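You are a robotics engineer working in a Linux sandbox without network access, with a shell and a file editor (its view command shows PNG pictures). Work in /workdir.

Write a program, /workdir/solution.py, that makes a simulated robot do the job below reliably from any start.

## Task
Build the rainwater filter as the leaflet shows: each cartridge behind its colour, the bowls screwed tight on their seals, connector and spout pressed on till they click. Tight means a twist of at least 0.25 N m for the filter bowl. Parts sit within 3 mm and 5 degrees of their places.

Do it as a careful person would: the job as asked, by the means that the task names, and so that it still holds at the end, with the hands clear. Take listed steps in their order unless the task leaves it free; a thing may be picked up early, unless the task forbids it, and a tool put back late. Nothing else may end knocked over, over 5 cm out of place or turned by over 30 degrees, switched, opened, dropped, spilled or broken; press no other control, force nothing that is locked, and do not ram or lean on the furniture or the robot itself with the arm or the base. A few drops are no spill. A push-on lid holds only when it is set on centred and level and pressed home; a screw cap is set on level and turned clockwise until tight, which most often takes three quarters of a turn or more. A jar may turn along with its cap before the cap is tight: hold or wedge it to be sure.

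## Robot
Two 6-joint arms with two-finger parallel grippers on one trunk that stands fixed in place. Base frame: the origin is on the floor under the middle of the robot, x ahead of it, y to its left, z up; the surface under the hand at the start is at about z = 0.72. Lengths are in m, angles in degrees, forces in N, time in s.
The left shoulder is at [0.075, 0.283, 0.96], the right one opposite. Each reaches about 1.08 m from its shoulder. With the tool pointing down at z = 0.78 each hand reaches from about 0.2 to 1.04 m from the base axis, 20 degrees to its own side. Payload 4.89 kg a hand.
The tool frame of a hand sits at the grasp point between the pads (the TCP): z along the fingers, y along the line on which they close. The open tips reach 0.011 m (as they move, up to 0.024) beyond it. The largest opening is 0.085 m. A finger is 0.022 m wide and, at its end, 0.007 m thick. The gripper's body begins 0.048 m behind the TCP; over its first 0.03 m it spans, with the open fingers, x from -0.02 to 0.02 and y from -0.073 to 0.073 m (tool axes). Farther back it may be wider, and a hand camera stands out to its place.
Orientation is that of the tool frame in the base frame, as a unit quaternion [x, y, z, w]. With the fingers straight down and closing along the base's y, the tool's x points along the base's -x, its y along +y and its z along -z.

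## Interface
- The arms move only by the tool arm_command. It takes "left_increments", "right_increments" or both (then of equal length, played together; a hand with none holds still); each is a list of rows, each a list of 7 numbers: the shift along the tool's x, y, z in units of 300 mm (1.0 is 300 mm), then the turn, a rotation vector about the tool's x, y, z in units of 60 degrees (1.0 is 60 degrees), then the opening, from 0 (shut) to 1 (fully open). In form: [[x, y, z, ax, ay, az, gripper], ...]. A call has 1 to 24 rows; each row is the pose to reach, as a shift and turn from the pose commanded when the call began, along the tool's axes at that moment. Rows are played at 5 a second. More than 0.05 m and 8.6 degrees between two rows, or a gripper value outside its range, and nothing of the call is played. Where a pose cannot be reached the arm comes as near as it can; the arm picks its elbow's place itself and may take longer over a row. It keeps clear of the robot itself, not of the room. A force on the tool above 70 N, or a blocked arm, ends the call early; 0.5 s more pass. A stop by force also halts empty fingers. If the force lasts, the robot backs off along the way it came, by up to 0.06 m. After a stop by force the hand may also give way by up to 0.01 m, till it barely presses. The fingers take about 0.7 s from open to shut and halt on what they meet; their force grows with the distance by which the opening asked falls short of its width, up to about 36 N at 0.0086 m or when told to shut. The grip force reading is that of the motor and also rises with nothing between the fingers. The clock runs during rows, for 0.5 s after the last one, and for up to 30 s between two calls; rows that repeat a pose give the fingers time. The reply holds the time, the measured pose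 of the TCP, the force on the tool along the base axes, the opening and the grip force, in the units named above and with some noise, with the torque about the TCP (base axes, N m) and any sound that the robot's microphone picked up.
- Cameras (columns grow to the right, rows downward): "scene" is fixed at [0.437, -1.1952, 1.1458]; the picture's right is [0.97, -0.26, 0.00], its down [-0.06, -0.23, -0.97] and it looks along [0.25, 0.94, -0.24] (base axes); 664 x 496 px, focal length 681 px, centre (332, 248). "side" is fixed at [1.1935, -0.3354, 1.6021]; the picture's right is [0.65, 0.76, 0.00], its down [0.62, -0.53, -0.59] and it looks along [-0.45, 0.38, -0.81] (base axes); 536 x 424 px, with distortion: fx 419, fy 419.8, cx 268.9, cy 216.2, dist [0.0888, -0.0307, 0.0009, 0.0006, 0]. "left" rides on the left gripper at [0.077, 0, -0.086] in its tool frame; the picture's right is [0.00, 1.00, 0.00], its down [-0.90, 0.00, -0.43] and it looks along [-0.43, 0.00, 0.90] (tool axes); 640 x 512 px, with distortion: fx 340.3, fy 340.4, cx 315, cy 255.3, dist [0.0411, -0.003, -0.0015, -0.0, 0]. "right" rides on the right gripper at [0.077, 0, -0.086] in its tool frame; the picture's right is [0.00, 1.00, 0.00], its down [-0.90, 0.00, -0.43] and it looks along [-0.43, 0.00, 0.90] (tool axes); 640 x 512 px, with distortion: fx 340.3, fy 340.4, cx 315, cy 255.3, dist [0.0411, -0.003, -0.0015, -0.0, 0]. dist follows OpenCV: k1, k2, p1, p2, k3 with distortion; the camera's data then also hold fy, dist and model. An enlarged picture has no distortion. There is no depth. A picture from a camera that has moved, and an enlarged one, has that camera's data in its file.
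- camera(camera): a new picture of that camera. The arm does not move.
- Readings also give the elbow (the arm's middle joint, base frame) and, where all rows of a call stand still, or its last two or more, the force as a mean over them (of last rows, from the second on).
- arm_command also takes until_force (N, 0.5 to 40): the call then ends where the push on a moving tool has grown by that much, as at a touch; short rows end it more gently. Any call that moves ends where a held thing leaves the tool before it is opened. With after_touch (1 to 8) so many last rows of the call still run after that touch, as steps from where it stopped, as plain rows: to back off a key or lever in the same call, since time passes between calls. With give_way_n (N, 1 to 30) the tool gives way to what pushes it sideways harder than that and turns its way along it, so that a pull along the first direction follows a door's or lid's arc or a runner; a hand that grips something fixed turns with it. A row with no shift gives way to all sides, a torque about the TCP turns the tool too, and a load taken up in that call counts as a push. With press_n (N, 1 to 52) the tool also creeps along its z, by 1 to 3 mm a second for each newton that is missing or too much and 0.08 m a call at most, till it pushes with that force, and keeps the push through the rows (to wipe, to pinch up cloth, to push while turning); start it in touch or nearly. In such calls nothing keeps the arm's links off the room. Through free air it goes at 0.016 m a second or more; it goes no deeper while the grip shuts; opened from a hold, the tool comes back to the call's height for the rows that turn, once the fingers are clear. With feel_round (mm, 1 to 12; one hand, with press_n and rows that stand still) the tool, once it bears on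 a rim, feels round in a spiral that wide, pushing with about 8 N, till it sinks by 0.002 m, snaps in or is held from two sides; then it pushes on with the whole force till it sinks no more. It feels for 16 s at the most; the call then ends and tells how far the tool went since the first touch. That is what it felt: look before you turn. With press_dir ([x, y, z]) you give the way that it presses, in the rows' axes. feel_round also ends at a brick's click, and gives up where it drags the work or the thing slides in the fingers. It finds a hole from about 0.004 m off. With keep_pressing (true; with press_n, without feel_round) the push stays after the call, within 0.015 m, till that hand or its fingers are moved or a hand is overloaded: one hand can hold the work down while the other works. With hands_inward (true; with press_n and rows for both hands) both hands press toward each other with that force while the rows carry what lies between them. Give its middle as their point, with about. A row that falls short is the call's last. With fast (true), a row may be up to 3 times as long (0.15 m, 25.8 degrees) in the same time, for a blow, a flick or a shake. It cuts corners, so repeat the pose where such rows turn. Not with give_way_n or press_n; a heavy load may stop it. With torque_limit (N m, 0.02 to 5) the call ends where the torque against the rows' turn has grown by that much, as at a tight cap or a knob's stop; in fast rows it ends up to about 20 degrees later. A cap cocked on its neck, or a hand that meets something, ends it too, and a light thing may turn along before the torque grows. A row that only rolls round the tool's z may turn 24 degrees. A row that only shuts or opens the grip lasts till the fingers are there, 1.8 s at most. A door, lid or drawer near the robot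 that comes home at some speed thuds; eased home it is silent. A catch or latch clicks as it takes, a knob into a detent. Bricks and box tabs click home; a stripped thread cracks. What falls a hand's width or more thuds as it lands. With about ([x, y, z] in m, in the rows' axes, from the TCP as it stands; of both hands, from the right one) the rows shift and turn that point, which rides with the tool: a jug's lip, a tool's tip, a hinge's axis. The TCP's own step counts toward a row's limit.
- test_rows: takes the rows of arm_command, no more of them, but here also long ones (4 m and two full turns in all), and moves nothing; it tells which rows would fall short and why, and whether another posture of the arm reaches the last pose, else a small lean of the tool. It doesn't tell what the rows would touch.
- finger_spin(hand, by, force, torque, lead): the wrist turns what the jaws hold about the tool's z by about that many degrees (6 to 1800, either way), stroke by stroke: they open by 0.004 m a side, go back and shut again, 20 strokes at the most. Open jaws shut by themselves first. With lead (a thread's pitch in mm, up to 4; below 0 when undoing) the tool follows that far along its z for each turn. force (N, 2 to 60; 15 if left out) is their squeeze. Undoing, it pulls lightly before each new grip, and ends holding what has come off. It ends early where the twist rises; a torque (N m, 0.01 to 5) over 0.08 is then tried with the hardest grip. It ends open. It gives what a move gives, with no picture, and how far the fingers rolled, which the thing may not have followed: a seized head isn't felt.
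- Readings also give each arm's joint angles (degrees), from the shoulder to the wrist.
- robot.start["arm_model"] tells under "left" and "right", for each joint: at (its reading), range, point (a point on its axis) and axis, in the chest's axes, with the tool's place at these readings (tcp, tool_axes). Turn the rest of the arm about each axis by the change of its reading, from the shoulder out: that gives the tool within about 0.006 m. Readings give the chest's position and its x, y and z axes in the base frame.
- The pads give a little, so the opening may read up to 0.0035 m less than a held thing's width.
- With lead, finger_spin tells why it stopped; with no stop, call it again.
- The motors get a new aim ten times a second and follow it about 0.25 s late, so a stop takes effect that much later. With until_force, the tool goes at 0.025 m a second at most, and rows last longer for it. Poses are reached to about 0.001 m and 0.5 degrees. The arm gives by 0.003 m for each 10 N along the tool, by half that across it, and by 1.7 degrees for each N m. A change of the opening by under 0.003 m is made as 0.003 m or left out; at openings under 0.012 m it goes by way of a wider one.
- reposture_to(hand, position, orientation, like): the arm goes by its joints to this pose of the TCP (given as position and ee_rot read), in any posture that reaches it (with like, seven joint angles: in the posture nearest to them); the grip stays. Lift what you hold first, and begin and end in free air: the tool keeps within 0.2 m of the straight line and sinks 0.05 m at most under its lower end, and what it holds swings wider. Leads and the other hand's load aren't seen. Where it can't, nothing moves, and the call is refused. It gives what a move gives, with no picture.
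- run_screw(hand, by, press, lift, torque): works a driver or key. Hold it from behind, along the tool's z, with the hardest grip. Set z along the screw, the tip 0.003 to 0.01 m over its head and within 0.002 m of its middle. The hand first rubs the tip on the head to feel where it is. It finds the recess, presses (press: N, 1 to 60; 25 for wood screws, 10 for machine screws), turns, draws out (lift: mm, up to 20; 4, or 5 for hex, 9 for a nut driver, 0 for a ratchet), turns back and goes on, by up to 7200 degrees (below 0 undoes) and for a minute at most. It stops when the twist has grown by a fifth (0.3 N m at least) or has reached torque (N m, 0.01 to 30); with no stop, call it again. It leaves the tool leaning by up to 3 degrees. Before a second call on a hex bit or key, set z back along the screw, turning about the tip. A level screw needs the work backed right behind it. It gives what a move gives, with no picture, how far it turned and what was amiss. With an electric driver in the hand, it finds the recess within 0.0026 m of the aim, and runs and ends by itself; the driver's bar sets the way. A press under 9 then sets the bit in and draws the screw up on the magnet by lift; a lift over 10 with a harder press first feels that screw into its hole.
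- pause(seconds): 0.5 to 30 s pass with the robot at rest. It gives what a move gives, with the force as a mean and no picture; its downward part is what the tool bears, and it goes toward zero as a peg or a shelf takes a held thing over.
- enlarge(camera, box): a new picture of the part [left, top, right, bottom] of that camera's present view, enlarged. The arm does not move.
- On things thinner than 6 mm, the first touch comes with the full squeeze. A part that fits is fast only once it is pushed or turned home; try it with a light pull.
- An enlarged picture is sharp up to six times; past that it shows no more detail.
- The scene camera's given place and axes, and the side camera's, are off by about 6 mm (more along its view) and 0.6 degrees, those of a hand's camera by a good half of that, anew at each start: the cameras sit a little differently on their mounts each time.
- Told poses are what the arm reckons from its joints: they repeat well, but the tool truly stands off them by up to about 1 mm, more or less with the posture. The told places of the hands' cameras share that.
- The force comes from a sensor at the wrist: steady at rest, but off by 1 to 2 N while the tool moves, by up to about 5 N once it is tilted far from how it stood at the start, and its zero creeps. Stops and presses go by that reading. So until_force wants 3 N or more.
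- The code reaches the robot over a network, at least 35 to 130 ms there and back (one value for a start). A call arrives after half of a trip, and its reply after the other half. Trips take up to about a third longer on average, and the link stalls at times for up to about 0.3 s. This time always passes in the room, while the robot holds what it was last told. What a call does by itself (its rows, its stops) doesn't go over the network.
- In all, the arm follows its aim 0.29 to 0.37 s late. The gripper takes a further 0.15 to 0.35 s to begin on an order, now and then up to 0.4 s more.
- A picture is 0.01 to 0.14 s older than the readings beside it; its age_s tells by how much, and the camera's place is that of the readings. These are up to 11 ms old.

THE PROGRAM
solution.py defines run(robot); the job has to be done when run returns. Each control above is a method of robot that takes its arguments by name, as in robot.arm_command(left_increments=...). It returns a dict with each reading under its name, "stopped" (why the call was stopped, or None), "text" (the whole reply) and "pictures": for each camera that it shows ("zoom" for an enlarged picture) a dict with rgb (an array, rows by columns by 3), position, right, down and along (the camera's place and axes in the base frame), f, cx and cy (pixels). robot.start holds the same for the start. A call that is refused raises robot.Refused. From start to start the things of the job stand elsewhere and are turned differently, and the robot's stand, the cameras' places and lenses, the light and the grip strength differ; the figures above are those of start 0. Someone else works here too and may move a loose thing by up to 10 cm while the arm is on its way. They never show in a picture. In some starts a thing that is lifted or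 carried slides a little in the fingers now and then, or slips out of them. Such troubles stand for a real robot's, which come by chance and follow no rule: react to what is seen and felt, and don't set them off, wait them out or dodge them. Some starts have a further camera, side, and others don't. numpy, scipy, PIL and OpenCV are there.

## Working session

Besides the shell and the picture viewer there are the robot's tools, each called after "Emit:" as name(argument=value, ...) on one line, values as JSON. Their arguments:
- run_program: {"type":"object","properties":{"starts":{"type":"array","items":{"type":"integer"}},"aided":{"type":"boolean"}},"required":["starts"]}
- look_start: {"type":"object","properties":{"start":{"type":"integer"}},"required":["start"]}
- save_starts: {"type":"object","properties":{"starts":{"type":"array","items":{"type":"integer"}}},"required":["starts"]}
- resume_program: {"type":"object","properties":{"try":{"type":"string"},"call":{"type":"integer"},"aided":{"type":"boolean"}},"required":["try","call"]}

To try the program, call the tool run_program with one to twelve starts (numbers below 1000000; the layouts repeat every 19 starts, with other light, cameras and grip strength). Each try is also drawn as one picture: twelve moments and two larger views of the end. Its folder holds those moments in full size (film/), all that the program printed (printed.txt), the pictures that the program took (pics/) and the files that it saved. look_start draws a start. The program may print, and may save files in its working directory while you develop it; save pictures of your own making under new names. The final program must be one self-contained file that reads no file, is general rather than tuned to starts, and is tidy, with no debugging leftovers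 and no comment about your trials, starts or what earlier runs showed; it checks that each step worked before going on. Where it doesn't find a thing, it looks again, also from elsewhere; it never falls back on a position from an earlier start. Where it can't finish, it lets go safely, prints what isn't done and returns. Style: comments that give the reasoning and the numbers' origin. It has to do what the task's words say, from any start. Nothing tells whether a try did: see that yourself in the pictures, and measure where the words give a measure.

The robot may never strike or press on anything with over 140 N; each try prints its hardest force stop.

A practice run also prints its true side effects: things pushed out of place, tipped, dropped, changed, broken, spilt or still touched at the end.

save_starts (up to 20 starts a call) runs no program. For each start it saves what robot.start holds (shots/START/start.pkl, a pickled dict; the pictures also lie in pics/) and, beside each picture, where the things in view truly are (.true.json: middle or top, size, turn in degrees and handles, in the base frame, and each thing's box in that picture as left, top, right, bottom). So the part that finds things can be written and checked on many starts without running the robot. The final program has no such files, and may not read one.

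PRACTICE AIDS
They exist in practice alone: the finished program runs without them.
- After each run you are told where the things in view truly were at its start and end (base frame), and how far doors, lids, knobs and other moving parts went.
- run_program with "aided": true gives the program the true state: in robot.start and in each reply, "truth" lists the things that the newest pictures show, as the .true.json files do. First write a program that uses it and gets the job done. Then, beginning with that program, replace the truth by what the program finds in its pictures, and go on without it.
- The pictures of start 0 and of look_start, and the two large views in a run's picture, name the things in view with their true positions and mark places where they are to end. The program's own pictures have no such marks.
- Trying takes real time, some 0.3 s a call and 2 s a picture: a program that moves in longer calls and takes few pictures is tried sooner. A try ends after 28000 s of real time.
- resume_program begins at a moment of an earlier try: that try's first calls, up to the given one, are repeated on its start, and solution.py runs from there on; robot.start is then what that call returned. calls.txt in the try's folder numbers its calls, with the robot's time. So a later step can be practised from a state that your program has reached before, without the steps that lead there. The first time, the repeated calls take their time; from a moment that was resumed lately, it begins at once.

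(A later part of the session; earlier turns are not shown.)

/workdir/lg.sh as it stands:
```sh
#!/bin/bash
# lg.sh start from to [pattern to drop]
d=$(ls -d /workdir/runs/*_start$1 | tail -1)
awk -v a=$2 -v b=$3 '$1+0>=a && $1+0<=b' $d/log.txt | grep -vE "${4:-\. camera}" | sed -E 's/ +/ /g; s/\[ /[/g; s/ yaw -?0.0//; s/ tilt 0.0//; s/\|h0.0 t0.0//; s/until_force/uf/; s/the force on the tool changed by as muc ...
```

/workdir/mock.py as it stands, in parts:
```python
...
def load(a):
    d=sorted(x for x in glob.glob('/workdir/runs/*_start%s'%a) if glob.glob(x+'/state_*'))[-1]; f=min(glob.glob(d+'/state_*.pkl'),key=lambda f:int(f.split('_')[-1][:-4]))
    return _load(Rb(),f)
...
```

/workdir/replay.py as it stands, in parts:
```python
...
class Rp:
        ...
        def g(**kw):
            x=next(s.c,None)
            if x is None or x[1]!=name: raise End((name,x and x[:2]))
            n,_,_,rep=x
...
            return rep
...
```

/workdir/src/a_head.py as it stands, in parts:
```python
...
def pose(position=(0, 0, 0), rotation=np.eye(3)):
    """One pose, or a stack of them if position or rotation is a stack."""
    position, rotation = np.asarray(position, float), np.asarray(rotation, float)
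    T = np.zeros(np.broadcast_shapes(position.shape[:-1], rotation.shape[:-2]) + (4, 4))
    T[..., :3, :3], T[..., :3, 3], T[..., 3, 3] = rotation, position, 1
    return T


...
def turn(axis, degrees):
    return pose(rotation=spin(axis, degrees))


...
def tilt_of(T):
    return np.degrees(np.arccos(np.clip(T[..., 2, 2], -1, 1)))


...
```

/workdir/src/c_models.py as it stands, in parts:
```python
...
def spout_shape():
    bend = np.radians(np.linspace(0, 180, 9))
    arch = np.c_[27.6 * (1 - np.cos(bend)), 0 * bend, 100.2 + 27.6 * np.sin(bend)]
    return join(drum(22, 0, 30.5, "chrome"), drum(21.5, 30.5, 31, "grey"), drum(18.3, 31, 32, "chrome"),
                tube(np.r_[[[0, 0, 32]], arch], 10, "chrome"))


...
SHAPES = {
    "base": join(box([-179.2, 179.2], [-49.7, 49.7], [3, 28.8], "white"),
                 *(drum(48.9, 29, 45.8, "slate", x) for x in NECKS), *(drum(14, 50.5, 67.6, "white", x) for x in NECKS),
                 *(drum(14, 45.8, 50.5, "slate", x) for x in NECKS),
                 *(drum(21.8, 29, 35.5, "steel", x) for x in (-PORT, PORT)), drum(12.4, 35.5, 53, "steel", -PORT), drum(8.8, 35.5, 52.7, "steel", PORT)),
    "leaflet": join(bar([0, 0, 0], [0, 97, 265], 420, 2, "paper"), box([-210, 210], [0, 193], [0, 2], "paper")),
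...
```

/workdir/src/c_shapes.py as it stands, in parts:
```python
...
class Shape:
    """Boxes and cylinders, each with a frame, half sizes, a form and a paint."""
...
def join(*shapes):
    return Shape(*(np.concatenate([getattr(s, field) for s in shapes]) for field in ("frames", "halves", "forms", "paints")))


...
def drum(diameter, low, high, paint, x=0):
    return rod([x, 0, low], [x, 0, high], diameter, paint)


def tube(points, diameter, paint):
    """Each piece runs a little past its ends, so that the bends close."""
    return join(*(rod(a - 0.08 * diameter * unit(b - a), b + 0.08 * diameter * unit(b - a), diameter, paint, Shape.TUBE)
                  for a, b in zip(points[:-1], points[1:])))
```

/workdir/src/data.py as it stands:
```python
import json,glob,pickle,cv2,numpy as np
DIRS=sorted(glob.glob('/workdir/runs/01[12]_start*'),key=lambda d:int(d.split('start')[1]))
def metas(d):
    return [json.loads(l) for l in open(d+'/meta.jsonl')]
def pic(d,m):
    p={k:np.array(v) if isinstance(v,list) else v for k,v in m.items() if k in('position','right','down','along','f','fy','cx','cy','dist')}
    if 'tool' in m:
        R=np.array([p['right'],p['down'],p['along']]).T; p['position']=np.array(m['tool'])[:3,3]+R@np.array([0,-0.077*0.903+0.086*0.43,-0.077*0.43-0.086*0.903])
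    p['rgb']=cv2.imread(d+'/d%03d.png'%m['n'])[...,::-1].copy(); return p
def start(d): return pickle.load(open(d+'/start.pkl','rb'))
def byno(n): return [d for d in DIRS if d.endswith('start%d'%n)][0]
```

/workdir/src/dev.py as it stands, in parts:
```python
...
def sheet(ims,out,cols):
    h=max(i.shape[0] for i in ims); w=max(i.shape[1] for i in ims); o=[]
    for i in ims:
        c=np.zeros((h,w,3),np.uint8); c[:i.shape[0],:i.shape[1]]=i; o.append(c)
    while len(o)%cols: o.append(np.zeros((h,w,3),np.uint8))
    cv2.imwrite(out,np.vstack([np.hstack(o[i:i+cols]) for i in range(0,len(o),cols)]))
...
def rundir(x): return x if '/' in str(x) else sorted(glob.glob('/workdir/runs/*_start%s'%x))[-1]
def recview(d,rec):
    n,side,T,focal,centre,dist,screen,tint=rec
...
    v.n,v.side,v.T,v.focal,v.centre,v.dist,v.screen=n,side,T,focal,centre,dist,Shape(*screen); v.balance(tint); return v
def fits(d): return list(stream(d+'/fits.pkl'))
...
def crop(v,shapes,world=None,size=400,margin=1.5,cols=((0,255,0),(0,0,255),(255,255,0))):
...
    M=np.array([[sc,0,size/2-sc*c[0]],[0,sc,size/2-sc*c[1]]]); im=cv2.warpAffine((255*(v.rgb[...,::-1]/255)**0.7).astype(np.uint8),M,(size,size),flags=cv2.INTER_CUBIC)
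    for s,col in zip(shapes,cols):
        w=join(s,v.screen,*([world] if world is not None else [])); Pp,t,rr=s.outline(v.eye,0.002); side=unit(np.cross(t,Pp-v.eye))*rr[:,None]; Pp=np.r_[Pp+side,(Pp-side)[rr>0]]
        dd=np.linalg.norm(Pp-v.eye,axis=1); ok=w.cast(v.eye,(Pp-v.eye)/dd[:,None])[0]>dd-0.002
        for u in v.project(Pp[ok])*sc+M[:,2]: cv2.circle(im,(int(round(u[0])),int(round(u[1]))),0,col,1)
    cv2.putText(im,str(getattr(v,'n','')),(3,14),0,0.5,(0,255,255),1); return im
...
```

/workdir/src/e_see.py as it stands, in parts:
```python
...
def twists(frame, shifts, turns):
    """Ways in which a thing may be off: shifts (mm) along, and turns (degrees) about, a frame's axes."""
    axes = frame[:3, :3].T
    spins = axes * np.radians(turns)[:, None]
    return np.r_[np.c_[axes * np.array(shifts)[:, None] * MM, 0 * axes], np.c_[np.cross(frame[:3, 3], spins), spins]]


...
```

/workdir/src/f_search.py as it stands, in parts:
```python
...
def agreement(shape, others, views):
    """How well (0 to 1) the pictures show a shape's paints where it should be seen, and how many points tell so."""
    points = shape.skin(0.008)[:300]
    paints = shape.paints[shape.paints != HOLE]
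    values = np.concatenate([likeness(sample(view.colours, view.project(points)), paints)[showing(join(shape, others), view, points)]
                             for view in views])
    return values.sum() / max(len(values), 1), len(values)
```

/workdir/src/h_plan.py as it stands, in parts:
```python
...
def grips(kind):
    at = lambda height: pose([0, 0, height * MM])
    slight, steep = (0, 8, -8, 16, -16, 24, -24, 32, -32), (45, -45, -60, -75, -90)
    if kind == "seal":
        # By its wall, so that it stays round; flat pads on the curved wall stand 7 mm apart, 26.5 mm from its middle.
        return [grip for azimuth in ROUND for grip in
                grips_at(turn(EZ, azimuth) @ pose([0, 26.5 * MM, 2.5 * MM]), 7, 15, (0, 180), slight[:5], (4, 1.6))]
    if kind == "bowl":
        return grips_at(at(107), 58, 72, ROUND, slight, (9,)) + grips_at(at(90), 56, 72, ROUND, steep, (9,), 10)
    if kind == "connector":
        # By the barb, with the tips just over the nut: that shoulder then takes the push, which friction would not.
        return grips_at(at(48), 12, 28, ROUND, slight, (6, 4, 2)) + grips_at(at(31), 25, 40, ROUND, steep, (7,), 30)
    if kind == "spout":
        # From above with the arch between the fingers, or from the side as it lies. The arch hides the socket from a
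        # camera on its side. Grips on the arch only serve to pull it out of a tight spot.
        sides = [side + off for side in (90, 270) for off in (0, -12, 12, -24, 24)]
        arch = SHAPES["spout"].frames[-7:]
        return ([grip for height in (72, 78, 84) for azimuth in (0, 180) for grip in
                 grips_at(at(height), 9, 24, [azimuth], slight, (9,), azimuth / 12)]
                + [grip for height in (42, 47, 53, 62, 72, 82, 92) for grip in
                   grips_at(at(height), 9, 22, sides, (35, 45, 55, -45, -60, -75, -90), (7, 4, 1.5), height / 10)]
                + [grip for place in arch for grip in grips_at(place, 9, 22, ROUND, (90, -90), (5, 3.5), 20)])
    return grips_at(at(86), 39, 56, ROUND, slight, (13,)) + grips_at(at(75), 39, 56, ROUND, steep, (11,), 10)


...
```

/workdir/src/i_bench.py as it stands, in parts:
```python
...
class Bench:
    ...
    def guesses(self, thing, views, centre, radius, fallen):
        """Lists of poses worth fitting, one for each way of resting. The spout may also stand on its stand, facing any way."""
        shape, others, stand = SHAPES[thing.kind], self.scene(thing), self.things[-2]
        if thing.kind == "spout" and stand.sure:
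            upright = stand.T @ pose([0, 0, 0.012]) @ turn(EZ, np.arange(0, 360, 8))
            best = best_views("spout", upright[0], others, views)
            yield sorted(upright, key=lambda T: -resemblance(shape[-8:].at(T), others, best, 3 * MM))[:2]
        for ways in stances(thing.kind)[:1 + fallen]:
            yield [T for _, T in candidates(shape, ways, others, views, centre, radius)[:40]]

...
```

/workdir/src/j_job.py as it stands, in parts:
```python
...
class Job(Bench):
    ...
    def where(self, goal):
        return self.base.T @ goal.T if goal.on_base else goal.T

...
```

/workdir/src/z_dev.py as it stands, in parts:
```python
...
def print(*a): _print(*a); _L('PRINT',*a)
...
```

View /workdir/start0/pics/000_side.png

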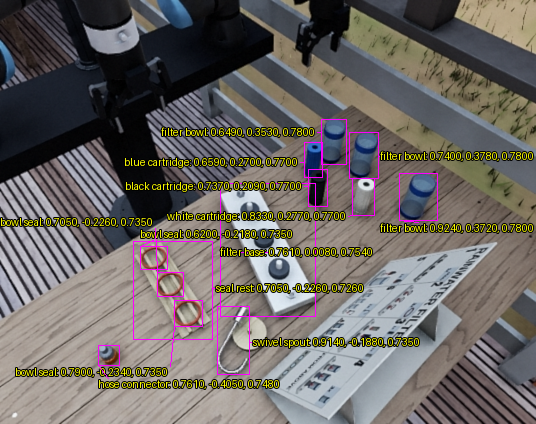

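```bash
cd /workdir; cat t25.py; cat src/dev.py; cat mock.py; cat replay.py; cat sf.py; ls runs | tail -30
```

```text
exec(open('/workdir/src/dev.py').read())
SP=pickle.load(open('spouts.pkl','rb'))
def mk(tube_d=8,sock_d=21.5,sock_h=31,rise=100.2,R=27.6,ext=0,hole=10):
    bend=np.radians(np.linspace(0,180,11)); arch=np.c_[R*(1-np.cos(bend)),0*bend,rise+R*np.sin(bend)]
    if ext>0.1: arch=np.r_[arch,[arch[-1]-[0,0,ext]]]
    return join(drum(sock_d,0,sock_h-0.5,'chrome'),drum(sock_d-0.5,sock_h-0.5,sock_h,'grey'),drum(sock_d-3.7,sock_h,sock_h+1,'chrome'),drum(hole,-0.1,0,'hole'),tube(np.r_[[[0,0,sock_h+1]],arch],tube_d,'chrome'))
cases=[]
for d in DIRS:
    if d[-3:] in('114','130'): continue
    T,k=SP[d]; cases.append([T,Shape(*k),[mkview(d,m) for m in metas(d) if m['tag']=='spout']])
for a,ns in(('199',(357,625,627)),('195',(36,))):
    d=rundir(a); RV=recviews(d); f=[f for f in fits(d) if f['n']==ns[0] and f['kind']=='spout'][0]
    cases.append([f['r'][0],Shape(*f['others']),[recview(d,r) for r in f['views']]+[recview(d,RV[n]) for n in ns[1:]]])
def score(p,keep=False):
    S=mk(**p); Q=[]
    for c in cases:
        T,k,vs=c; up=tilt_of(T)<20
        if up: T=pose([*T[:2,3],0.732],spin(EZ,heading(T[:3,0])))
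        F=twists(T,[2,2,0],[0,0,3]) if up else twists(T@pose([0.015,0,0.07]),[5,5,5],[5,5,5])
        T,q,w=fit(S,T,F,k,vs,0.003 if keep else 0.002); Q.append(q)
        if keep: c[0]=T
    return np.array(Q)
p=dict(tube_d=8,sock_d=21.5,sock_h=31,rise=100.2,R=27.6,ext=0); up=np.array([tilt_of(c[0])<20 for c in cases])
score(p,True); print(score(p,True))
for k,vals in eval(sys.argv[1]).items():
    r=[score(p|{k:v}) for v in vals]; print(k,[(v,round(q[up].mean(),3),round(q[~up].mean(),3)) for v,q in zip(vals,r)],flush=True); p[k]=vals[np.argmax([q[up].mean()+q[~up].mean() for q in r])]; score(p,True)
print(p,score(p))
import sys,time,os; sys.path.insert(0,'/workdir/src')
from data import *
for f in('a_head','b_arm','c_shapes','c_models','d_view','e_see','f_search','g_hand','h_plan','i_bench','j_job'):
    if os.path.exists(f'/workdir/src/{f}.py'): exec(compile(open(f'/workdir/src/{f}.py').read(),f,'exec'))
TINT=pickle.load(open('/workdir/tint.pkl','rb')) if os.path.exists('/workdir/tint.pkl') else None
CAL=pickle.load(open('/workdir/cal.pkl','rb'))
NAMES={'filter base':'base','bowl seal':'seal','filter bowl':'bowl','hose connector':'connector','swivel spout':'spout','seal rest':'rest','spout stand':'stand','filter leaflet':'leaflet'}
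def truthposes(truth):
    out=[]
    for t in truth:
        k=NAMES.get(t['name'],t['name']); c=np.array(t['centre']); R=spin(EZ,t['yaw'])
        if t['tilt']>3: out.append((k,None,t)); continue
        c[2]-=t['size'][2]/2
        if abs(c[2]-0.72)<0.0011: c[2]=0.72
        if k=='seal' and abs(c[2]-0.733)<0.001: c[2]=0.733
        if k=='spout': c-=R[:,0]*0.0245
        if k=='leaflet': c-=R[:,1]*0.0965
        out.append((k,pose(c,R),t))
    return out
def mkview(d,m):
    v=View(pic(d,m)); v.m=m
    if m['cam'] in HANDS: v.T=v.T@nudge(CAL[d,m['cam']][:6])
    if m['cam'] in HANDS: v.tool=np.array(m['tool']); v.screen=gripper_shape(m['width']).at(v.tool)
    if m['cam'] in HANDS: v.balance(TINT[d,m['cam']])
    return v
def overlay(v,shapes,scale=2,world=None,im=None,col=(0,255,0)):
    if im is None: im=cv2.resize((255*(v.rgb[...,::-1]/255)**0.6).astype(np.uint8),None,fx=scale,fy=scale,interpolation=cv2.INTER_CUBIC)
    world=world or join(*shapes)
    for s in shapes:
        P,t,r=s.outline(v.eye,0.002)
        side=unit(np.cross(t,P-v.eye))*r[:,None]; P=np.r_[P+side,(P-side)[r>0]]
        dd=np.linalg.norm(P-v.eye,axis=1); ok=world.cast(v.eye,(P-v.eye)/dd[:,None])[0]>dd-0.002
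        for u in (v.project(P[ok])+0.5)*scale-0.5: cv2.circle(im,(int(round(u[0])),int(round(u[1]))),0,col,1)
    return im
def sheet(ims,out,cols):
    h=max(i.shape[0] for i in ims); w=max(i.shape[1] for i in ims); o=[]
    for i in ims:
        c=np.zeros((h,w,3),np.uint8); c[:i.shape[0],:i.shape[1]]=i; o.append(c)
    while len(o)%cols: o.append(np.zeros((h,w,3),np.uint8))
    cv2.imwrite(out,np.vstack([np.hstack(o[i:i+cols]) for i in range(0,len(o),cols)]))
def alltruth(d):
    out=list(start(d)['truth'])
    for m in metas(d)[:17]:
        for t in m['truth'] or []:
            if not any(t['name']==u['name'] and np.linalg.norm(np.array(t['centre'])-u['centre'])<0.01 for u in out): out.append(t)
    return out
sys.path.insert(0,'/workdir')
from replay import stream,picmap
np.set_printoptions(suppress=True,linewidth=170,precision=2)
def P_(T): return 'None' if T is None else '(%.1f %.1f %.1f|h%.1f t%.1f)'%(*(T[:3,3]*1e3),heading(T[:3,0]),tilt_of(T))
def rundir(x): return x if '/' in str(x) else sorted(glob.glob('/workdir/runs/*_start%s'%x))[-1]
def recview(d,rec):
    n,side,T,focal,centre,dist,screen,tint=rec
    v=View.__new__(View); v.rgb=cv2.imread(picmap(d)[n])[...,::-1].copy(); v.size=np.array(v.rgb.shape[1::-1])
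    v.n,v.side,v.T,v.focal,v.centre,v.dist,v.screen=n,side,T,focal,centre,dist,Shape(*screen); v.balance(tint); return v
def fits(d): return list(stream(d+'/fits.pkl'))
def recviews(d):
    return {r[0]:r for f in fits(d) for r in f['views']}
def crop(v,shapes,world=None,size=400,margin=1.5,cols=((0,255,0),(0,0,255),(255,255,0))):
    uv=v.project(np.concatenate([s.skin(0.01) for s in shapes])); uv=np.clip(uv,0,v.size); c=(uv.min(0)+uv.max(0))/2; r=max(np.ptp(uv,axis=0).max()*margin/2,30); sc=size/2/r
    M=np.array([[sc,0,size/2-sc*c[0]],[0,sc,size/2-sc*c[1]]]); im=cv2.warpAffine((255*(v.rgb[...,::-1]/255)**0.7).astype(np.uint8),M,(size,size),flags=cv2.INTER_CUBIC)
    for s,col in zip(shapes,cols):
        w=join(s,v.screen,*([world] if world is not None else [])); Pp,t,rr=s.outline(v.eye,0.002); side=unit(np.cross(t,Pp-v.eye))*rr[:,None]; Pp=np.r_[Pp+side,(Pp-side)[rr>0]]
        dd=np.linalg.norm(Pp-v.eye,axis=1); ok=w.cast(v.eye,(Pp-v.eye)/dd[:,None])[0]>dd-0.002
        for u in v.project(Pp[ok])*sc+M[:,2]: cv2.circle(im,(int(round(u[0])),int(round(u[1]))),0,col,1)
    cv2.putText(im,str(getattr(v,'n','')),(3,14),0,0.5,(0,255,255),1); return im
def synth(v,scene,shapes,size=400,margin=1.3):
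    """real | rendered crop, both in wood-relative colours"""
    uv=v.project(np.concatenate([s.skin(0.01) for s in shapes])); uv=np.clip(uv,0,v.size); c=(uv.min(0)+uv.max(0))/2; r=max(np.ptp(uv,axis=0).max()*margin/2,30)
    g=(np.arange(size)+0.5)/size*2*r-r; px=np.stack(np.meshgrid(g+c[0],g+c[1]),-1)
    def show(col):
        l,rr,b=np.moveaxis(col,-1,0); G=np.exp(l-(rr+b)/3); return np.clip(np.dstack([G*np.exp(b)*130,G*145,G*np.exp(rr)*160]),0,255).astype(np.uint8)
    real=show(sample(v.colours,px)); rays=v.rays(px[::2,::2].reshape(-1,2))@v.T[:3,:3].T
    col=np.concatenate([render(join(scene,v.screen),v.eye,v.eye+x)[0] for x in np.array_split(rays,10)]).reshape(size//2,size//2,3)
    return [real,cv2.resize(show(col),(size,size))]
# offline planning on saved survey states: mock.py start...
import sys,os,glob,time,pickle
os.makedirs('/tmp/mk',exist_ok=True)
ARGS=sys.argv[1:]
MODS=('a_head','b_arm','c_shapes','c_models','d_view','e_see','f_search','g_hand','h_plan','i_bench','j_job')
for m in MODS: exec(compile(open(f'/workdir/src/{m}.py').read(),m,'exec'))
z=open('/workdir/src/z_dev.py').read(); exec(z[:z.index('_print=print')]); exec(z[z.index('def _load'):z.index('def _step')])
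class Rb:
    class Refused(Exception): pass
    start=None
S=dict(rows=0,calls=0)
def play(h,poses,opening=None,**o):
    h.opening=h.opening if opening is None else opening
    P=np.r_[h.aim[None],poses]; d,a=gap(P[:-1],P[1:])
    if d.max()>0.05 or a.max()>8.6: print('   STEP',d.max(),a.max())
    if h.arm.slack(poses).min()<-3: print('   SLACK',h.arm.slack(poses).min(),h.arm.angles(poses)[h.arm.slack(poses).argmin()])
    h.aim=poses[-1]; S['rows']+=len(poses); S['calls']+=1
    h.reply=dict(h.reply); h.reply[h.side+'_position']=h.aim[:3,3]; h.reply[h.side+'_ee_rot']=Rotation.from_matrix(h.aim[:3,:3]).as_quat(); h.reply[h.side+'_width']=h.opening or S['w']
    if h.load: h.load.T=h.measured@h.hold
    return False
Hand.play=play; Hand.snap=lambda h,*a:None
Bench.measure=Bench.review=Job.measure_hold=lambda *a,**k:None
agreement=lambda *a:(1,100)
def lower(s,hand,goal,target): hand.line(target(goal.release)); return True
Job.lower=lower
def check_seat(s,part,goal,spin,view):
    part.T=shifted(s.where(goal)@spin,(goal.release if goal.way in('screw','slide') else 0)*EZ)
    if goal.on_base and goal.way!='slide': part.seat=inverse(s.base.T)@part.T
Job.check_seat=check_seat
def screw(s,b):
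    t=time.time(); hand,grip,first,sweep=s.plan_strokes(b); s.travel(hand,backed(b.T@turn(EZ,first)@grip.T,NEAR),grip.opening); S['line']+=' [%s%.0f/%d]'%(hand.side[0],180-tilt_of(grip.T),sweep); b.seat=shifted(b.seat,-0.009*EZ); s.update(s.base,s.base.T)
Job.screw=screw
_ch=Job.choose
def choose(s,k,g):
    t=time.time(); p=_ch(s,k,g); S['w']=p.grip.width; T=s.where(p.goal)@p.spin@p.grip.T
    S['line']+=' %s:%s%.0f(%.0f,%.0f)%s%s'%(p.part.kind[:3],p.hand.side[0],p.cost,180-tilt_of(p.part.T@p.grip.T),180-tilt_of(T),'' if p.goal is g else '>'+p.goal.way,' t%.0f'%(time.time()-t) if time.time()-t>3 else '')
    if k=='spout': S['line']+=' G'+_P(p.grip.T)
    return p
Job.choose=choose
def load(a):
    d=sorted(x for x in glob.glob('/workdir/runs/*_start%s'%a) if glob.glob(x+'/state_*'))[-1]; f=min(glob.glob(d+'/state_*.pkl'),key=lambda f:int(f.split('_')[-1][:-4]))
    return _load(Rb(),f)
if __name__=='__main__':
  for a in ARGS:
    job=load(a); S.update(line='',rows=0,calls=0); t=time.time()
    try:
        for name,kind,goal in job.steps(job.colours): job.mount(kind,goal)
        job.park()
    except Trouble as e: S['line']+=' FAIL %s'%e
    print(a,int(a)%19,S['line'],'rows',S['rows'],'cpu %.0f'%(time.time()-t),flush=True)
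# usage: replay.py rundir  : runs the present solution.py on the recorded replies (log goes to /tmp/rp/log.txt)
import sys,os,pickle,cv2,glob,numpy as np
def stream(f):
    f=open(f,'rb')
    while True:
        try: yield pickle.load(f)
        except Exception: return
import functools
@functools.cache
def picmap(d):
    files=sorted((f for f in glob.glob(d+'/pics/*.png') if not os.path.basename(f).startswith('000_')),key=lambda f:int(os.path.basename(f).split('_')[0]))
    ns=[x[0] for x in stream(d+'/calls.pkl') if x[1] in('camera','enlarge')]
    return dict(zip(ns,files[len(files)-len(ns):]))
class End(BaseException): pass
class Rp:
    class Refused(Exception): pass
    def __init__(s,d): s.d=d; s.start=pickle.load(open(d+'/start.pkl','rb')); s.c=stream(d+'/calls.pkl')
    def __getattr__(s,name):
        def g(**kw):
            x=next(s.c,None)
            if x is None or x[1]!=name: raise End((name,x and x[:2]))
            n,_,_,rep=x
            for c,p in rep.get('pictures',{}).items(): p['rgb']=cv2.imread(picmap(s.d)[n])[...,::-1].copy()
            return rep
        return g
if __name__=='__main__':
    d=os.path.abspath(sys.argv[1]); src=open('/workdir/solution.py').read(); out=sys.argv[2] if len(sys.argv)>2 else '/tmp/rp'; os.makedirs(out,exist_ok=True); os.chdir(out); G={}
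    exec(compile(src,'/workdir/solution.py','exec'),G)
    try: G['run'](Rp(d))
    except End as e: print('replay ends',e)
# sf.py start:call[:kind[:index]] ... -> overlays of the fits made at those calls (green: result, red: start)
exec(open('/workdir/src/dev.py').read())
ims=[]
for a in sys.argv[1:]:
    a=a.split(':'); d=rundir(a[0]); F=[f for f in fits(d) if f['n']==int(a[1]) and (len(a)<3 or f['kind'].startswith(a[2]))]
    for f in ([F[int(i)] for i in a[3].split(',')] if len(a)>3 else F[-1:]):
        print(f['kind'],P_(f['T0']),P_(f['r'][0]),'q%.2f w%.0f'%f['r'][1:])
        for r in f['views'][:2]: ims.append(crop(recview(d,r),[SHAPES[f['kind']].at(f['r'][0])],Shape(*f['others'])))
sheet(ims,'v/a.png',min(4,len(ims)))
002_start13
003_start13
005_start5
006_start5
007_start5
008_start5
009_start5
010_start5
011_start114
011_start126
011_start130
012_start115
012_start116
012_start117
012_start118
012_start120
012_start121
012_start122
012_start127
012_start128
012_start129
012_start131
012_start132
013_start0
014_start0
014_start5
015_start190
015_start192
015_start195
015_start199
```

```bash
cd /workdir; for s in 190 192 195 199; do grep -E "END|STEP" runs/015_start$s/log.txt | awk '{printf "%s@%s(%s) ", $5,$2,$1} END {print $0}'; done; python3 - <<'E'
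import json,glob
for f in sorted(glob.glob('/workdir/shots/1/pics/*true.json'))[:1]:
    for t in json.load(open(f)) if isinstance(json.load(open(f)),list) else json.load(open(f))['things']:
        print(t['name'],t.get('size'))
E
nproc; free -m
```

```text
seal@93(31) seal@168(72) seal@198(90) 875@326(120)  120   326 END real 875 cpu 263
seal@98(32) seal@137(54) seal@166(72) white@194(90) blue@222(108) black@250(126) bowl@278(144) bowl@398(207) 1952@906(535)  535   906 END real 1952 cpu 91
seal@90(31) seal@134(54) seal@164(72) 739@297(110)  110   297 END real 739 cpu 187
seal@82(28) seal@119(50) seal@172(83) white@199(101) blue@230(120) black@259(138) bowl@290(157) bowl@408(221) bowl@528(283) connector@647(347) spout@1098(623) 3139@1248(711)  711  1248 END real 3139 cpu 79
filter base [0.36, 0.1, 0.068]
bowl seal [0.06, 0.06, 0.005]
white cartridge [0.04, 0.04, 0.1]
bowl seal [0.06, 0.06, 0.005]
blue cartridge [0.04, 0.04, 0.1]
bowl seal [0.06, 0.06, 0.005]
black cartridge [0.04, 0.04, 0.1]
filter bowl [0.058, 0.058, 0.12]
filter bowl [0.058, 0.058, 0.12]
filter bowl [0.058, 0.058, 0.12]
hose connector [0.03, 0.029, 0.056]
swivel spout [0.071, 0.022, 0.133]
seal rest [0.25, 0.07, 0.013]
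spout stand [0.072, 0.072, 0.03]
2
               total        used        free      shared  buff/cache   available
Mem:            3984         351        3499          13         357        3632
Swap:              0           0           0
```

```bash
cd /workdir; W=200 ./lg.sh 199 36 90 | head -70
```

```text
 36 98 refine seal [36] rating 0.74 moved [0.3 0. 0. ] (763.0 -308.8 733.0) err [0. 0.2 0.5]
 36 98 refine seal [36, 34, 18] rating 0.75 moved [-0.1 -0. 0. ] (762.9 -308.9 733.0) err [-0.1 0.1 0.5]
 37 100 . r 3 (763.2 -282.2 799.7|h-180.0 t179.6) w14.7 F [0. -0.7 -0.1] 
 38 103 . r 13 {'uf': 4} (762.8 -282.5 759.3|h180.0 t179.7) w14.7 F [0.3 0. 0.1] 
 40 104 . r 1 (763.2 -282.4 758.2|h180.0 t179.7) w6.3 F [0.2 -0.3 -0.3] 
 41 105 . r 1 (763.2 -282.4 758.3|h180.0 t179.7) w6.3 F [-0.1 -0.4 0.1] 
 42 107 . r 6 (762.5 -282.5 798.9|h180.0 t179.7) w6.3 F [0.3 -0.1 -0.5] 
 43 111 . r 15 (727.1 68.0 832.9|h-148.6 t179.9) w6.3 F [0.7 -0.3 -0.1] 
 44 111 refine base [44] rating 0.73 moved [0.1 0.6 -0.2] (698.2 -33.0 719.0|h-118.5 t0.0) err [-0.8 -0. 0.3] yaw -0.5
 44 111 refine base [44, 28, 18] rating 0.66 moved [-0.1 -0.3 0.1] (698.1 -33.3 719.1|h-118.5 t0.0) err [-0.9 -0.3 0.4] yaw -0.5
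 44 111 hold seal q0.85 w71 moved [0.3 0.2 -0. ] (740.9 45.3 807.7|h31.4 t0.2) err [-0.1 0.3 -0.8] tilt 2.0
 45 113 . r 3 (727.6 68.8 822.3|h-148.5 t179.6) w6.3 F [0.5 -0.9 0.8] cpu0.6 
 46 115 . r 9 {'uf': 4} (727.8 68.4 795.1|h-148.5 t179.9) w6.3 F [0.6 -0.2 0.4] 
 47 116 . r 1 (727.7 68.5 795.0|h-148.5 t179.9) w11.9 F [0.6 -0.7 0.4] 
 48 117 . r 1 (727.6 68.5 795.0|h-148.5 t179.9) w11.9 F [0.7 -0.5 0.4] 
 49 119 . r 8 (727.0 68.0 864.9|h-148.5 t179.9) w11.9 F [0.5 -0.3 -0.4] 
 50 119 seated seal q0.82 w65 off [0.8 -0.4 0.1] tilt 0.4 (741.1 45.8 748.6|h31.5 t0.0) err [-0.9 0.8 -0.9]
 50 119 ==== STEP seal x 0.0 mem 327
 50 119 PLAN seal (594.4 -283.8 733.0) right cost 36 grip (-0.0 -26.5 26.0|h180.0 t180.0) way drop final
 51 125 . r 14 (595.8 -310.5 858.4|h-179.9 t180.0) w14.7 F [0.3 -0.6 -0.4] cpu2.4 
 52 125 refine seal [52] rating 0.77 moved [0.7 0.1 0. ] (595.0 -283.7 733.0) err [0. 0.3 0.5]
 52 125 refine seal [52, 18, 16] rating 0.77 moved [-0.2 -0. 0. ] (594.8 -283.7 733.0) err [-0.2 0.3 0.5]
 53 127 . r 6 (594.6 -309.8 803.1|h-179.9 t180.0) w14.7 F [0.1 -0.9 0.9] 
 54 127 refine seal [54] rating 0.75 moved [0.4 -0. 0. ] (595.2 -283.7 733.0) err [0.2 0.3 0.5]
 54 127 refine seal [54, 52, 18] rating 0.76 moved [-0.2 0. 0. ] (595.0 -283.7 733.0) err [0. 0.3 0.5]
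 55 129 . r 3 (595.3 -311.0 799.0|h-179.9 t180.0) w14.7 F [0.9 -0.8 0.2] 
 56 132 . r 12 {'uf': 4} (594.5 -309.8 759.2|h-179.9 t180.0) w14.7 F [0.1 -0.7 0.1] 
 58 133 . r 1 (594.6 -309.7 759.7|h179.5 t179.9) w6.3 F [0.2 0. 1.5] 
 59 134 . r 1 (594.6 -309.7 759.7|h179.5 t179.8) w6.3 F [0.6 -0.2 1.5] 
 60 135 . r 6 (594.5 -309.6 796.3|h179.5 t179.9) w0.0 F [0.2 0.3 0.2] stopped in row 4 (right hand): the held thing left the tool
 60 135 PRINT seal: it slipped out of the fingers
 61 137 . r 6 (594.1 -309.4 836.3|h179.5 t180.0) w0.0 F [0.3 -0.8 -0.5] 
 61 137 seek seal
 62 140 . r 13 (579.2 -233.8 904.1|h110.0 t179.8) w85.1 F [0.5 -0.3 -0.6] 
 64 144 . r 15 (544.9 -299.1 903.7|h-160.7 t179.5) w85.1 F [0.3 0.3 0. ] 
 65 144 refine seal [63, 65] rating 0.74 moved [0.5 0.8 0. ] (595.5 -274.8 733.0) err [-0.5 0.2 0.5]
 65 144 refine seal [63, 65] rating 0.75 moved [-4.1 0.7 11.8] (595.9 -275.0 731.8|h0.0 t0.6) err [-0.1 0. -0.7]
 65 144 refine seal [63, 65] rating 0.74 moved [8. 3.3 -16.5] (595.5 -274.8 733.0|h-0.0 t1.3) err [-0.5 0.1 0.5]
 65 144 find seal True (595.9 -275.0 731.8|h0.0 t0.6) err [-0.1 0. -0.7]
 65 144 PLAN seal (595.9 -275.0 731.8|h0.0 t0.6) right cost 34 grip (6.9 25.6 23.6|h165.0 t180.0) way drop final
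 66 149 . r 8 (604.0 -250.8 855.3|h164.8 t179.7) w15.0 F [0.5 -0.8 -0.5] cpu2.5 
 67 149 refine seal [67] rating 0.78 moved [-0.1 0.1 1.2] (595.8 -274.9 733.0) err [-0.2 0.1 0.5]
 67 149 refine seal [67, 63, 65] rating 0.75 moved [-0.1 0. 0. ] (595.6 -274.8 733.0) err [-0.4 0.2 0.5]
 68 151 . r 6 (602.1 -249.5 801.3|h164.9 t179.7) w15.0 F [0.1 0.1 0.5] 
 69 151 refine seal [69] rating 0.75 moved [0.1 -0.2 0. ] (595.7 -275.0 733.0) err [-0.3 -0. 0.5]
 69 151 refine seal [69, 67, 63] rating 0.76 moved [0. 0.1 0. ] (595.8 -274.9 733.0) err [-0.2 0.1 0.5]
 70 152 . r 3 (602.8 -248.9 797.3|h165.4 t179.7) w15.0 F [0.2 0.5 0.4] 
 71 156 . r 13 {'uf': 4} (602.0 -249.3 755.9|h164.9 t179.6) w15.0 F [0.1 0.3 -0.1] 
 73 157 . r 1 (601.9 -249.2 755.9|h164.9 t179.5) w6.3 F [0.3 0. -0.6] 
 74 158 . r 1 (601.8 -249.2 755.9|h164.9 t179.5) w6.3 F [0.6 0. -0.5] 
 75 160 . r 6 (602.0 -249.2 796.4|h164.9 t179.8) w6.3 F [0.9 -0.3 -0.7] 
 76 163 . r 15 (690.3 -8.5 831.0|h-163.8 t179.4) w6.3 F [-0.2 -0.6 -0.6] 
 77 163 refine base [77] rating 0.64 moved [0.4 0. -0.1] (698.5 -33.3 719.0|h-118.6 t0.0) err [-0.5 -0.3 0.3] yaw -0.6
 77 163 refine base [77, 44, 28] rating 0.59 moved [-0.1 -0.1 -0.2] (698.3 -33.4 718.8|h-118.5 t0.0) err [-0.7 -0.4 0.1] yaw -0.5
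 77 163 hold seal q0.87 w66 moved [-0.4 -0.1 -0.1] (698.2 -33.9 808.0|h31.3 t0.2) err [0.2 0.1 -0.5] tilt 1.0
 78 165 . r 3 (690.5 -8.5 819.7|h-163.3 t179.4) w6.3 F [0.3 -0.3 0.5] cpu0.8 
 79 168 . r 9 {'uf': 4} (690.4 -7.1 792.2|h-163.8 t179.4) w6.3 F [0.8 -0.3 -0.6] 
 80 169 . r 1 (690.4 -7.1 792.3|h-163.8 t179.7) w11.9 F [0.1 -0.1 -0.2] 
 81 170 . r 1 (690.4 -7.1 792.3|h-163.8 t179.7) w11.9 F [0.1 0.2 -0.6] 
 82 172 . r 8 (690.2 -7.3 862.1|h-163.8 t179.7) w11.9 F [-0.8 -0.3 0.3] 
 83 172 seated seal q0.81 w65 off [0.6 -0.7 0. ] tilt 0.2 (698.3 -33.4 748.3|h31.5 t0.0) err [-0.7 0.6 -1.2]
 83 172 ==== STEP seal x 0.09 mem 327
 83 172 PLAN seal (678.4 -296.3 733.0) right cost 36 grip (0.0 26.5 26.0|h180.0 t180.0) way drop final
 84 176 . r 10 (678.5 -269.9 860.4|h-179.9 t179.6) w14.7 F [0.2 0.4 0.3] cpu1.0 
 85 176 refine seal [85] rating 0.76 moved [0.6 -0.2 0. ] (679.0 -296.5 733.0) err [-0. 0.5 0.5]
 85 176 refine seal [85, 18, 16] rating 0.76 moved [-0.2 0.1 0. ] (678.8 -296.4 733.0) err [-0.2 0.6 0.5]
 86 178 . r 6 (679.1 -269.1 804.2|h-179.9 t179.7) w14.7 F [-0.4 -0.4 -0.2] 
 87 178 refine seal [87] rating 0.73 moved [0.3 -0.2 0. ] (679.1 -296.6 733.0) err [0.1 0.4 0.5]
 87 178 refine seal [87, 85, 18] rating 0.75 moved [-0.1 0.1 0. ] (679.0 -296.5 733.0) err [-0. 0.5 0.5]
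 88 179 . r 3 (679.1 -270.8 799.1|h-179.9 t179.5) w14.7 F [0.4 -0.4 0.6] 
```

```bash
cd /workdir; cp -r src src_bak1; python3 - <<'E'
import re
def sub(f,a,b,n=1):
    s=open(f).read(); assert s.count(a)>=1,(f,a); open(f,'w').write(s.replace(a,b))
sub('src/c_models.py','''    return join(drum(22, 0, 30.5, "chrome"), drum(21.5, 30.5, 31, "grey"), drum(18.3, 31, 32, "chrome"),
                tube(np.r_[[[0, 0, 32]], arch], 10, "chrome"))''','''    return join(drum(10, -0.1, 0, "hole"), drum(22.4, 0, 31.5, "chrome"), drum(21.9, 31.5, 32, "grey"), drum(18.7, 32, 33, "chrome"),
                tube(np.r_[[[0, 0, 33]], arch, [arch[-1] - 4 * EZ]], 8.5, "chrome"))''')
sub('src/h_plan.py','SHAPES["spout"].frames[-7:]','SHAPES["spout"].frames[-8:-1]')
sub('src/i_bench.py','shape[-8:]','shape[-9:]')
E
cat > t26.py <<'E'
exec(open('/workdir/src/dev.py').read())
# multi-hypothesis seal check on recorded views
for a in ('190','192','195','199'):
    d=rundir(a)
    for f in fits(d):
        if f['kind']=='seal' and abs(f['T0'][2,3]-0.7495)<0.003 and abs(np.linalg.norm(f['freedom'][0,:3])-0.002)<1e-6 and tilt_of(f['T0'])<0.01:
            home=f['T0']; vs=[recview(d,r) for r in f['views']]; others=Shape(*f['others'])
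            t=min((t for t in f['truth'] if 'bowl seal' in t['name']),key=lambda t:np.linalg.norm(t['centre']-home[:3,3]))
            t0=time.time()
            starts=[home]+[home@turn(EZ,b)@pose([s*MM,0,h*MM])@turn(EY,l) for s,h,l in((3,8,17),(11,10,22)) for b in range(0,360,45)]
            R=[fit(SHAPES['seal'],T,twists(T,(4,4,2),(5,5,0)),others,vs,5*MM) for T in starts]
            sc=np.array([r[2]*(r[1]-0.45) for r in R]); b=R[sc.argmax()]
            print(a,f['n'],'truth',(np.array(t['centre'])-home[:3,3]-[0,0,0.0025])*1e3,t['tilt'],'| best',(b[0][:3,3]-home[:3,3])*1e3,'%.0f q%.2f w%.0f'%(tilt_of(b[0]),b[1],b[2]),'seated %.1f'%sc[0],'lean',np.sort([s for s,r in zip(sc,R) if tilt_of(r[0])>6])[::-1][:3],'t%.1f'%(time.time()-t0))
E
python3 t26.py
```

```text
190 72 truth [ 1.12 -0.83  9.03] 14 | best [-0.02 -0.37  8.26] 14 q0.80 w90 seated 5.2 lean [31.19 26.19 25.4 ] t0.3
190 90 truth [-5.57 -4.36 13.08] 24 | best [-5.24 -3.22 12.59] 23 q0.80 w104 seated 11.1 lean [36.5  30.56 29.68] t0.3
190 108 truth [-6.38 -4.81 12.1 ] 24 | best [-6.16 -3.91 12.01] 24 q0.80 w101 seated 14.3 lean [35.67 29.55 29.26] t0.3
192 54 truth [0.58 0.6  0.78] 0 | best [-2.72  1.06  8.33] 11 q0.73 w91 seated 20.9 lean [25.44 23.21 19.13] t0.3
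192 72 truth [ 0.76 -0.06  0.79] 0 | best [-1.84 -0.6   8.22] 11 q0.72 w94 seated 21.9 lean [25.22 24.52 24.14] t0.3
192 90 truth [-0.85 -0.57  0.49] 0 | best [-0.32 -0.13  0.04] 0 q0.83 w65 seated 24.4 lean [22.83 22.47 20.78] t0.3
195 54 truth [-0.68  0.1   7.42] 16 | best [ 0.43 -0.07  9.07] 17 q0.84 w108 seated 20.2 lean [41.63 40.42 37.69] t0.4
195 72 truth [ 0.61 -0.43 -0.51] 0 | best [ 0.72 -0.2   0.22] 0 q0.85 w66 seated 26.5 lean [24.83 24.42 23.69] t0.3
199 50 truth [ 0.93 -0.77  0.89] 0 | best [ 0.94 -0.38 -0.08] 0 q0.82 w65 seated 24.1 lean [19.8  19.8  18.13] t0.3
199 83 truth [ 0.66 -0.6   1.16] 0 | best [ 0.67 -0.69 -0.08] 0 q0.82 w65 seated 23.8 lean [19.64 18.96 16.39] t0.3
199 101 truth [ 1.5  -0.49  1.33] 0 | best [ 0.98 -0.2   0.01] 0 q0.82 w66 seated 24.4 lean [19.97 19.94 19.63] t0.3
```

```bash
cd /workdir; cat > t26.py <<'E'
exec(open('/workdir/src/dev.py').read())
ims=[]
for a in ('190','192','195','199'):
    d=rundir(a)
    for f in fits(d):
        if f['kind']=='seal' and abs(f['T0'][2,3]-0.7495)<0.003 and abs(np.linalg.norm(f['freedom'][0,:3])-0.002)<1e-6 and tilt_of(f['T0'])<0.01:
            home=f['T0']; vs=[recview(d,r) for r in f['views']]; others=Shape(*f['others'])
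            t=min((t for t in f['truth'] if 'bowl seal' in t['name']),key=lambda t:np.linalg.norm(t['centre']-home[:3,3]))
            starts=[home]+[home@turn(EZ,b)@pose([s*MM,0,h*MM])@turn(EY,l) for s,h,l in((3,8,17),(11,10,22)) for b in range(0,360,45)]
            R=[fit(SHAPES['seal'],T,twists(T,(4,4,2),(5,5,0)),others,vs,5*MM) for T in starts]
            A=[agreement(SHAPES['seal'].at(r[0]),others,vs) for r in R]
            sc=np.array([r[2]*(r[1]*g[0]-0.45) for r,g in zip(R,A)]); 
            lean=np.array([tilt_of(r[0])>6 for r in R]); i=np.argmax(np.where(lean,sc,-99))
            print(a,f['n'],'truth tilt',t['tilt'],'| seated t%.0f q%.2f w%.0f ag %.2f %d sc %.1f'%(tilt_of(R[0][0]),*R[0][1:],*A[0],sc[0]),'| lean t%.0f q%.2f w%.0f ag %.2f %d sc %.1f'%(tilt_of(R[i][0]),*R[i][1:],*A[i],sc[i]))
            ims.append(crop(vs[0],[SHAPES['seal'].at(R[i][0])],others,size=250))
sheet(ims,'v/a.png',4)
E
python3 t26.py
```

```text
190 72 truth tilt 14 | seated t1 q0.54 w57 ag 0.68 113 sc -4.6 | lean t14 q0.80 w90 ag 0.78 146 sc 15.2
190 90 truth tilt 24 | seated t2 q0.65 w55 ag 0.88 112 sc 6.9 | lean t23 q0.80 w104 ag 0.76 170 sc 16.8
190 108 truth tilt 24 | seated t2 q0.67 w66 ag 0.88 112 sc 9.1 | lean t21 q0.75 w99 ag 0.81 164 sc 15.6
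192 54 truth tilt 0 | seated t0 q0.84 w54 ag 0.73 118 sc 8.8 | lean t11 q0.72 w86 ag 0.65 119 sc 1.6
192 72 truth tilt 0 | seated t0 q0.83 w57 ag 0.71 118 sc 8.3 | lean t10 q0.72 w91 ag 0.61 124 sc -1.3
192 90 truth tilt 0 | seated t0 q0.83 w65 ag 0.74 114 sc 10.4 | lean t12 q0.71 w86 ag 0.65 118 sc 1.2
195 54 truth tilt 16 | seated t0 q0.75 w68 ag 0.70 120 sc 5.0 | lean t17 q0.84 w108 ag 0.69 159 sc 14.0
195 72 truth tilt 0 | seated t0 q0.85 w66 ag 0.65 116 sc 6.7 | lean t11 q0.73 w88 ag 0.57 122 sc -2.9
199 50 truth tilt 0 | seated t0 q0.82 w65 ag 0.55 115 sc 0.3 | lean t12 q0.69 w81 ag 0.51 121 sc -7.7
199 83 truth tilt 0 | seated t0 q0.82 w65 ag 0.61 113 sc 2.9 | lean t12 q0.69 w82 ag 0.54 121 sc -6.4
199 101 truth tilt 0 | seated t0 q0.82 w66 ag 0.59 115 sc 2.0 | lean t12 q0.69 w84 ag 0.52 120 sc -7.7
```

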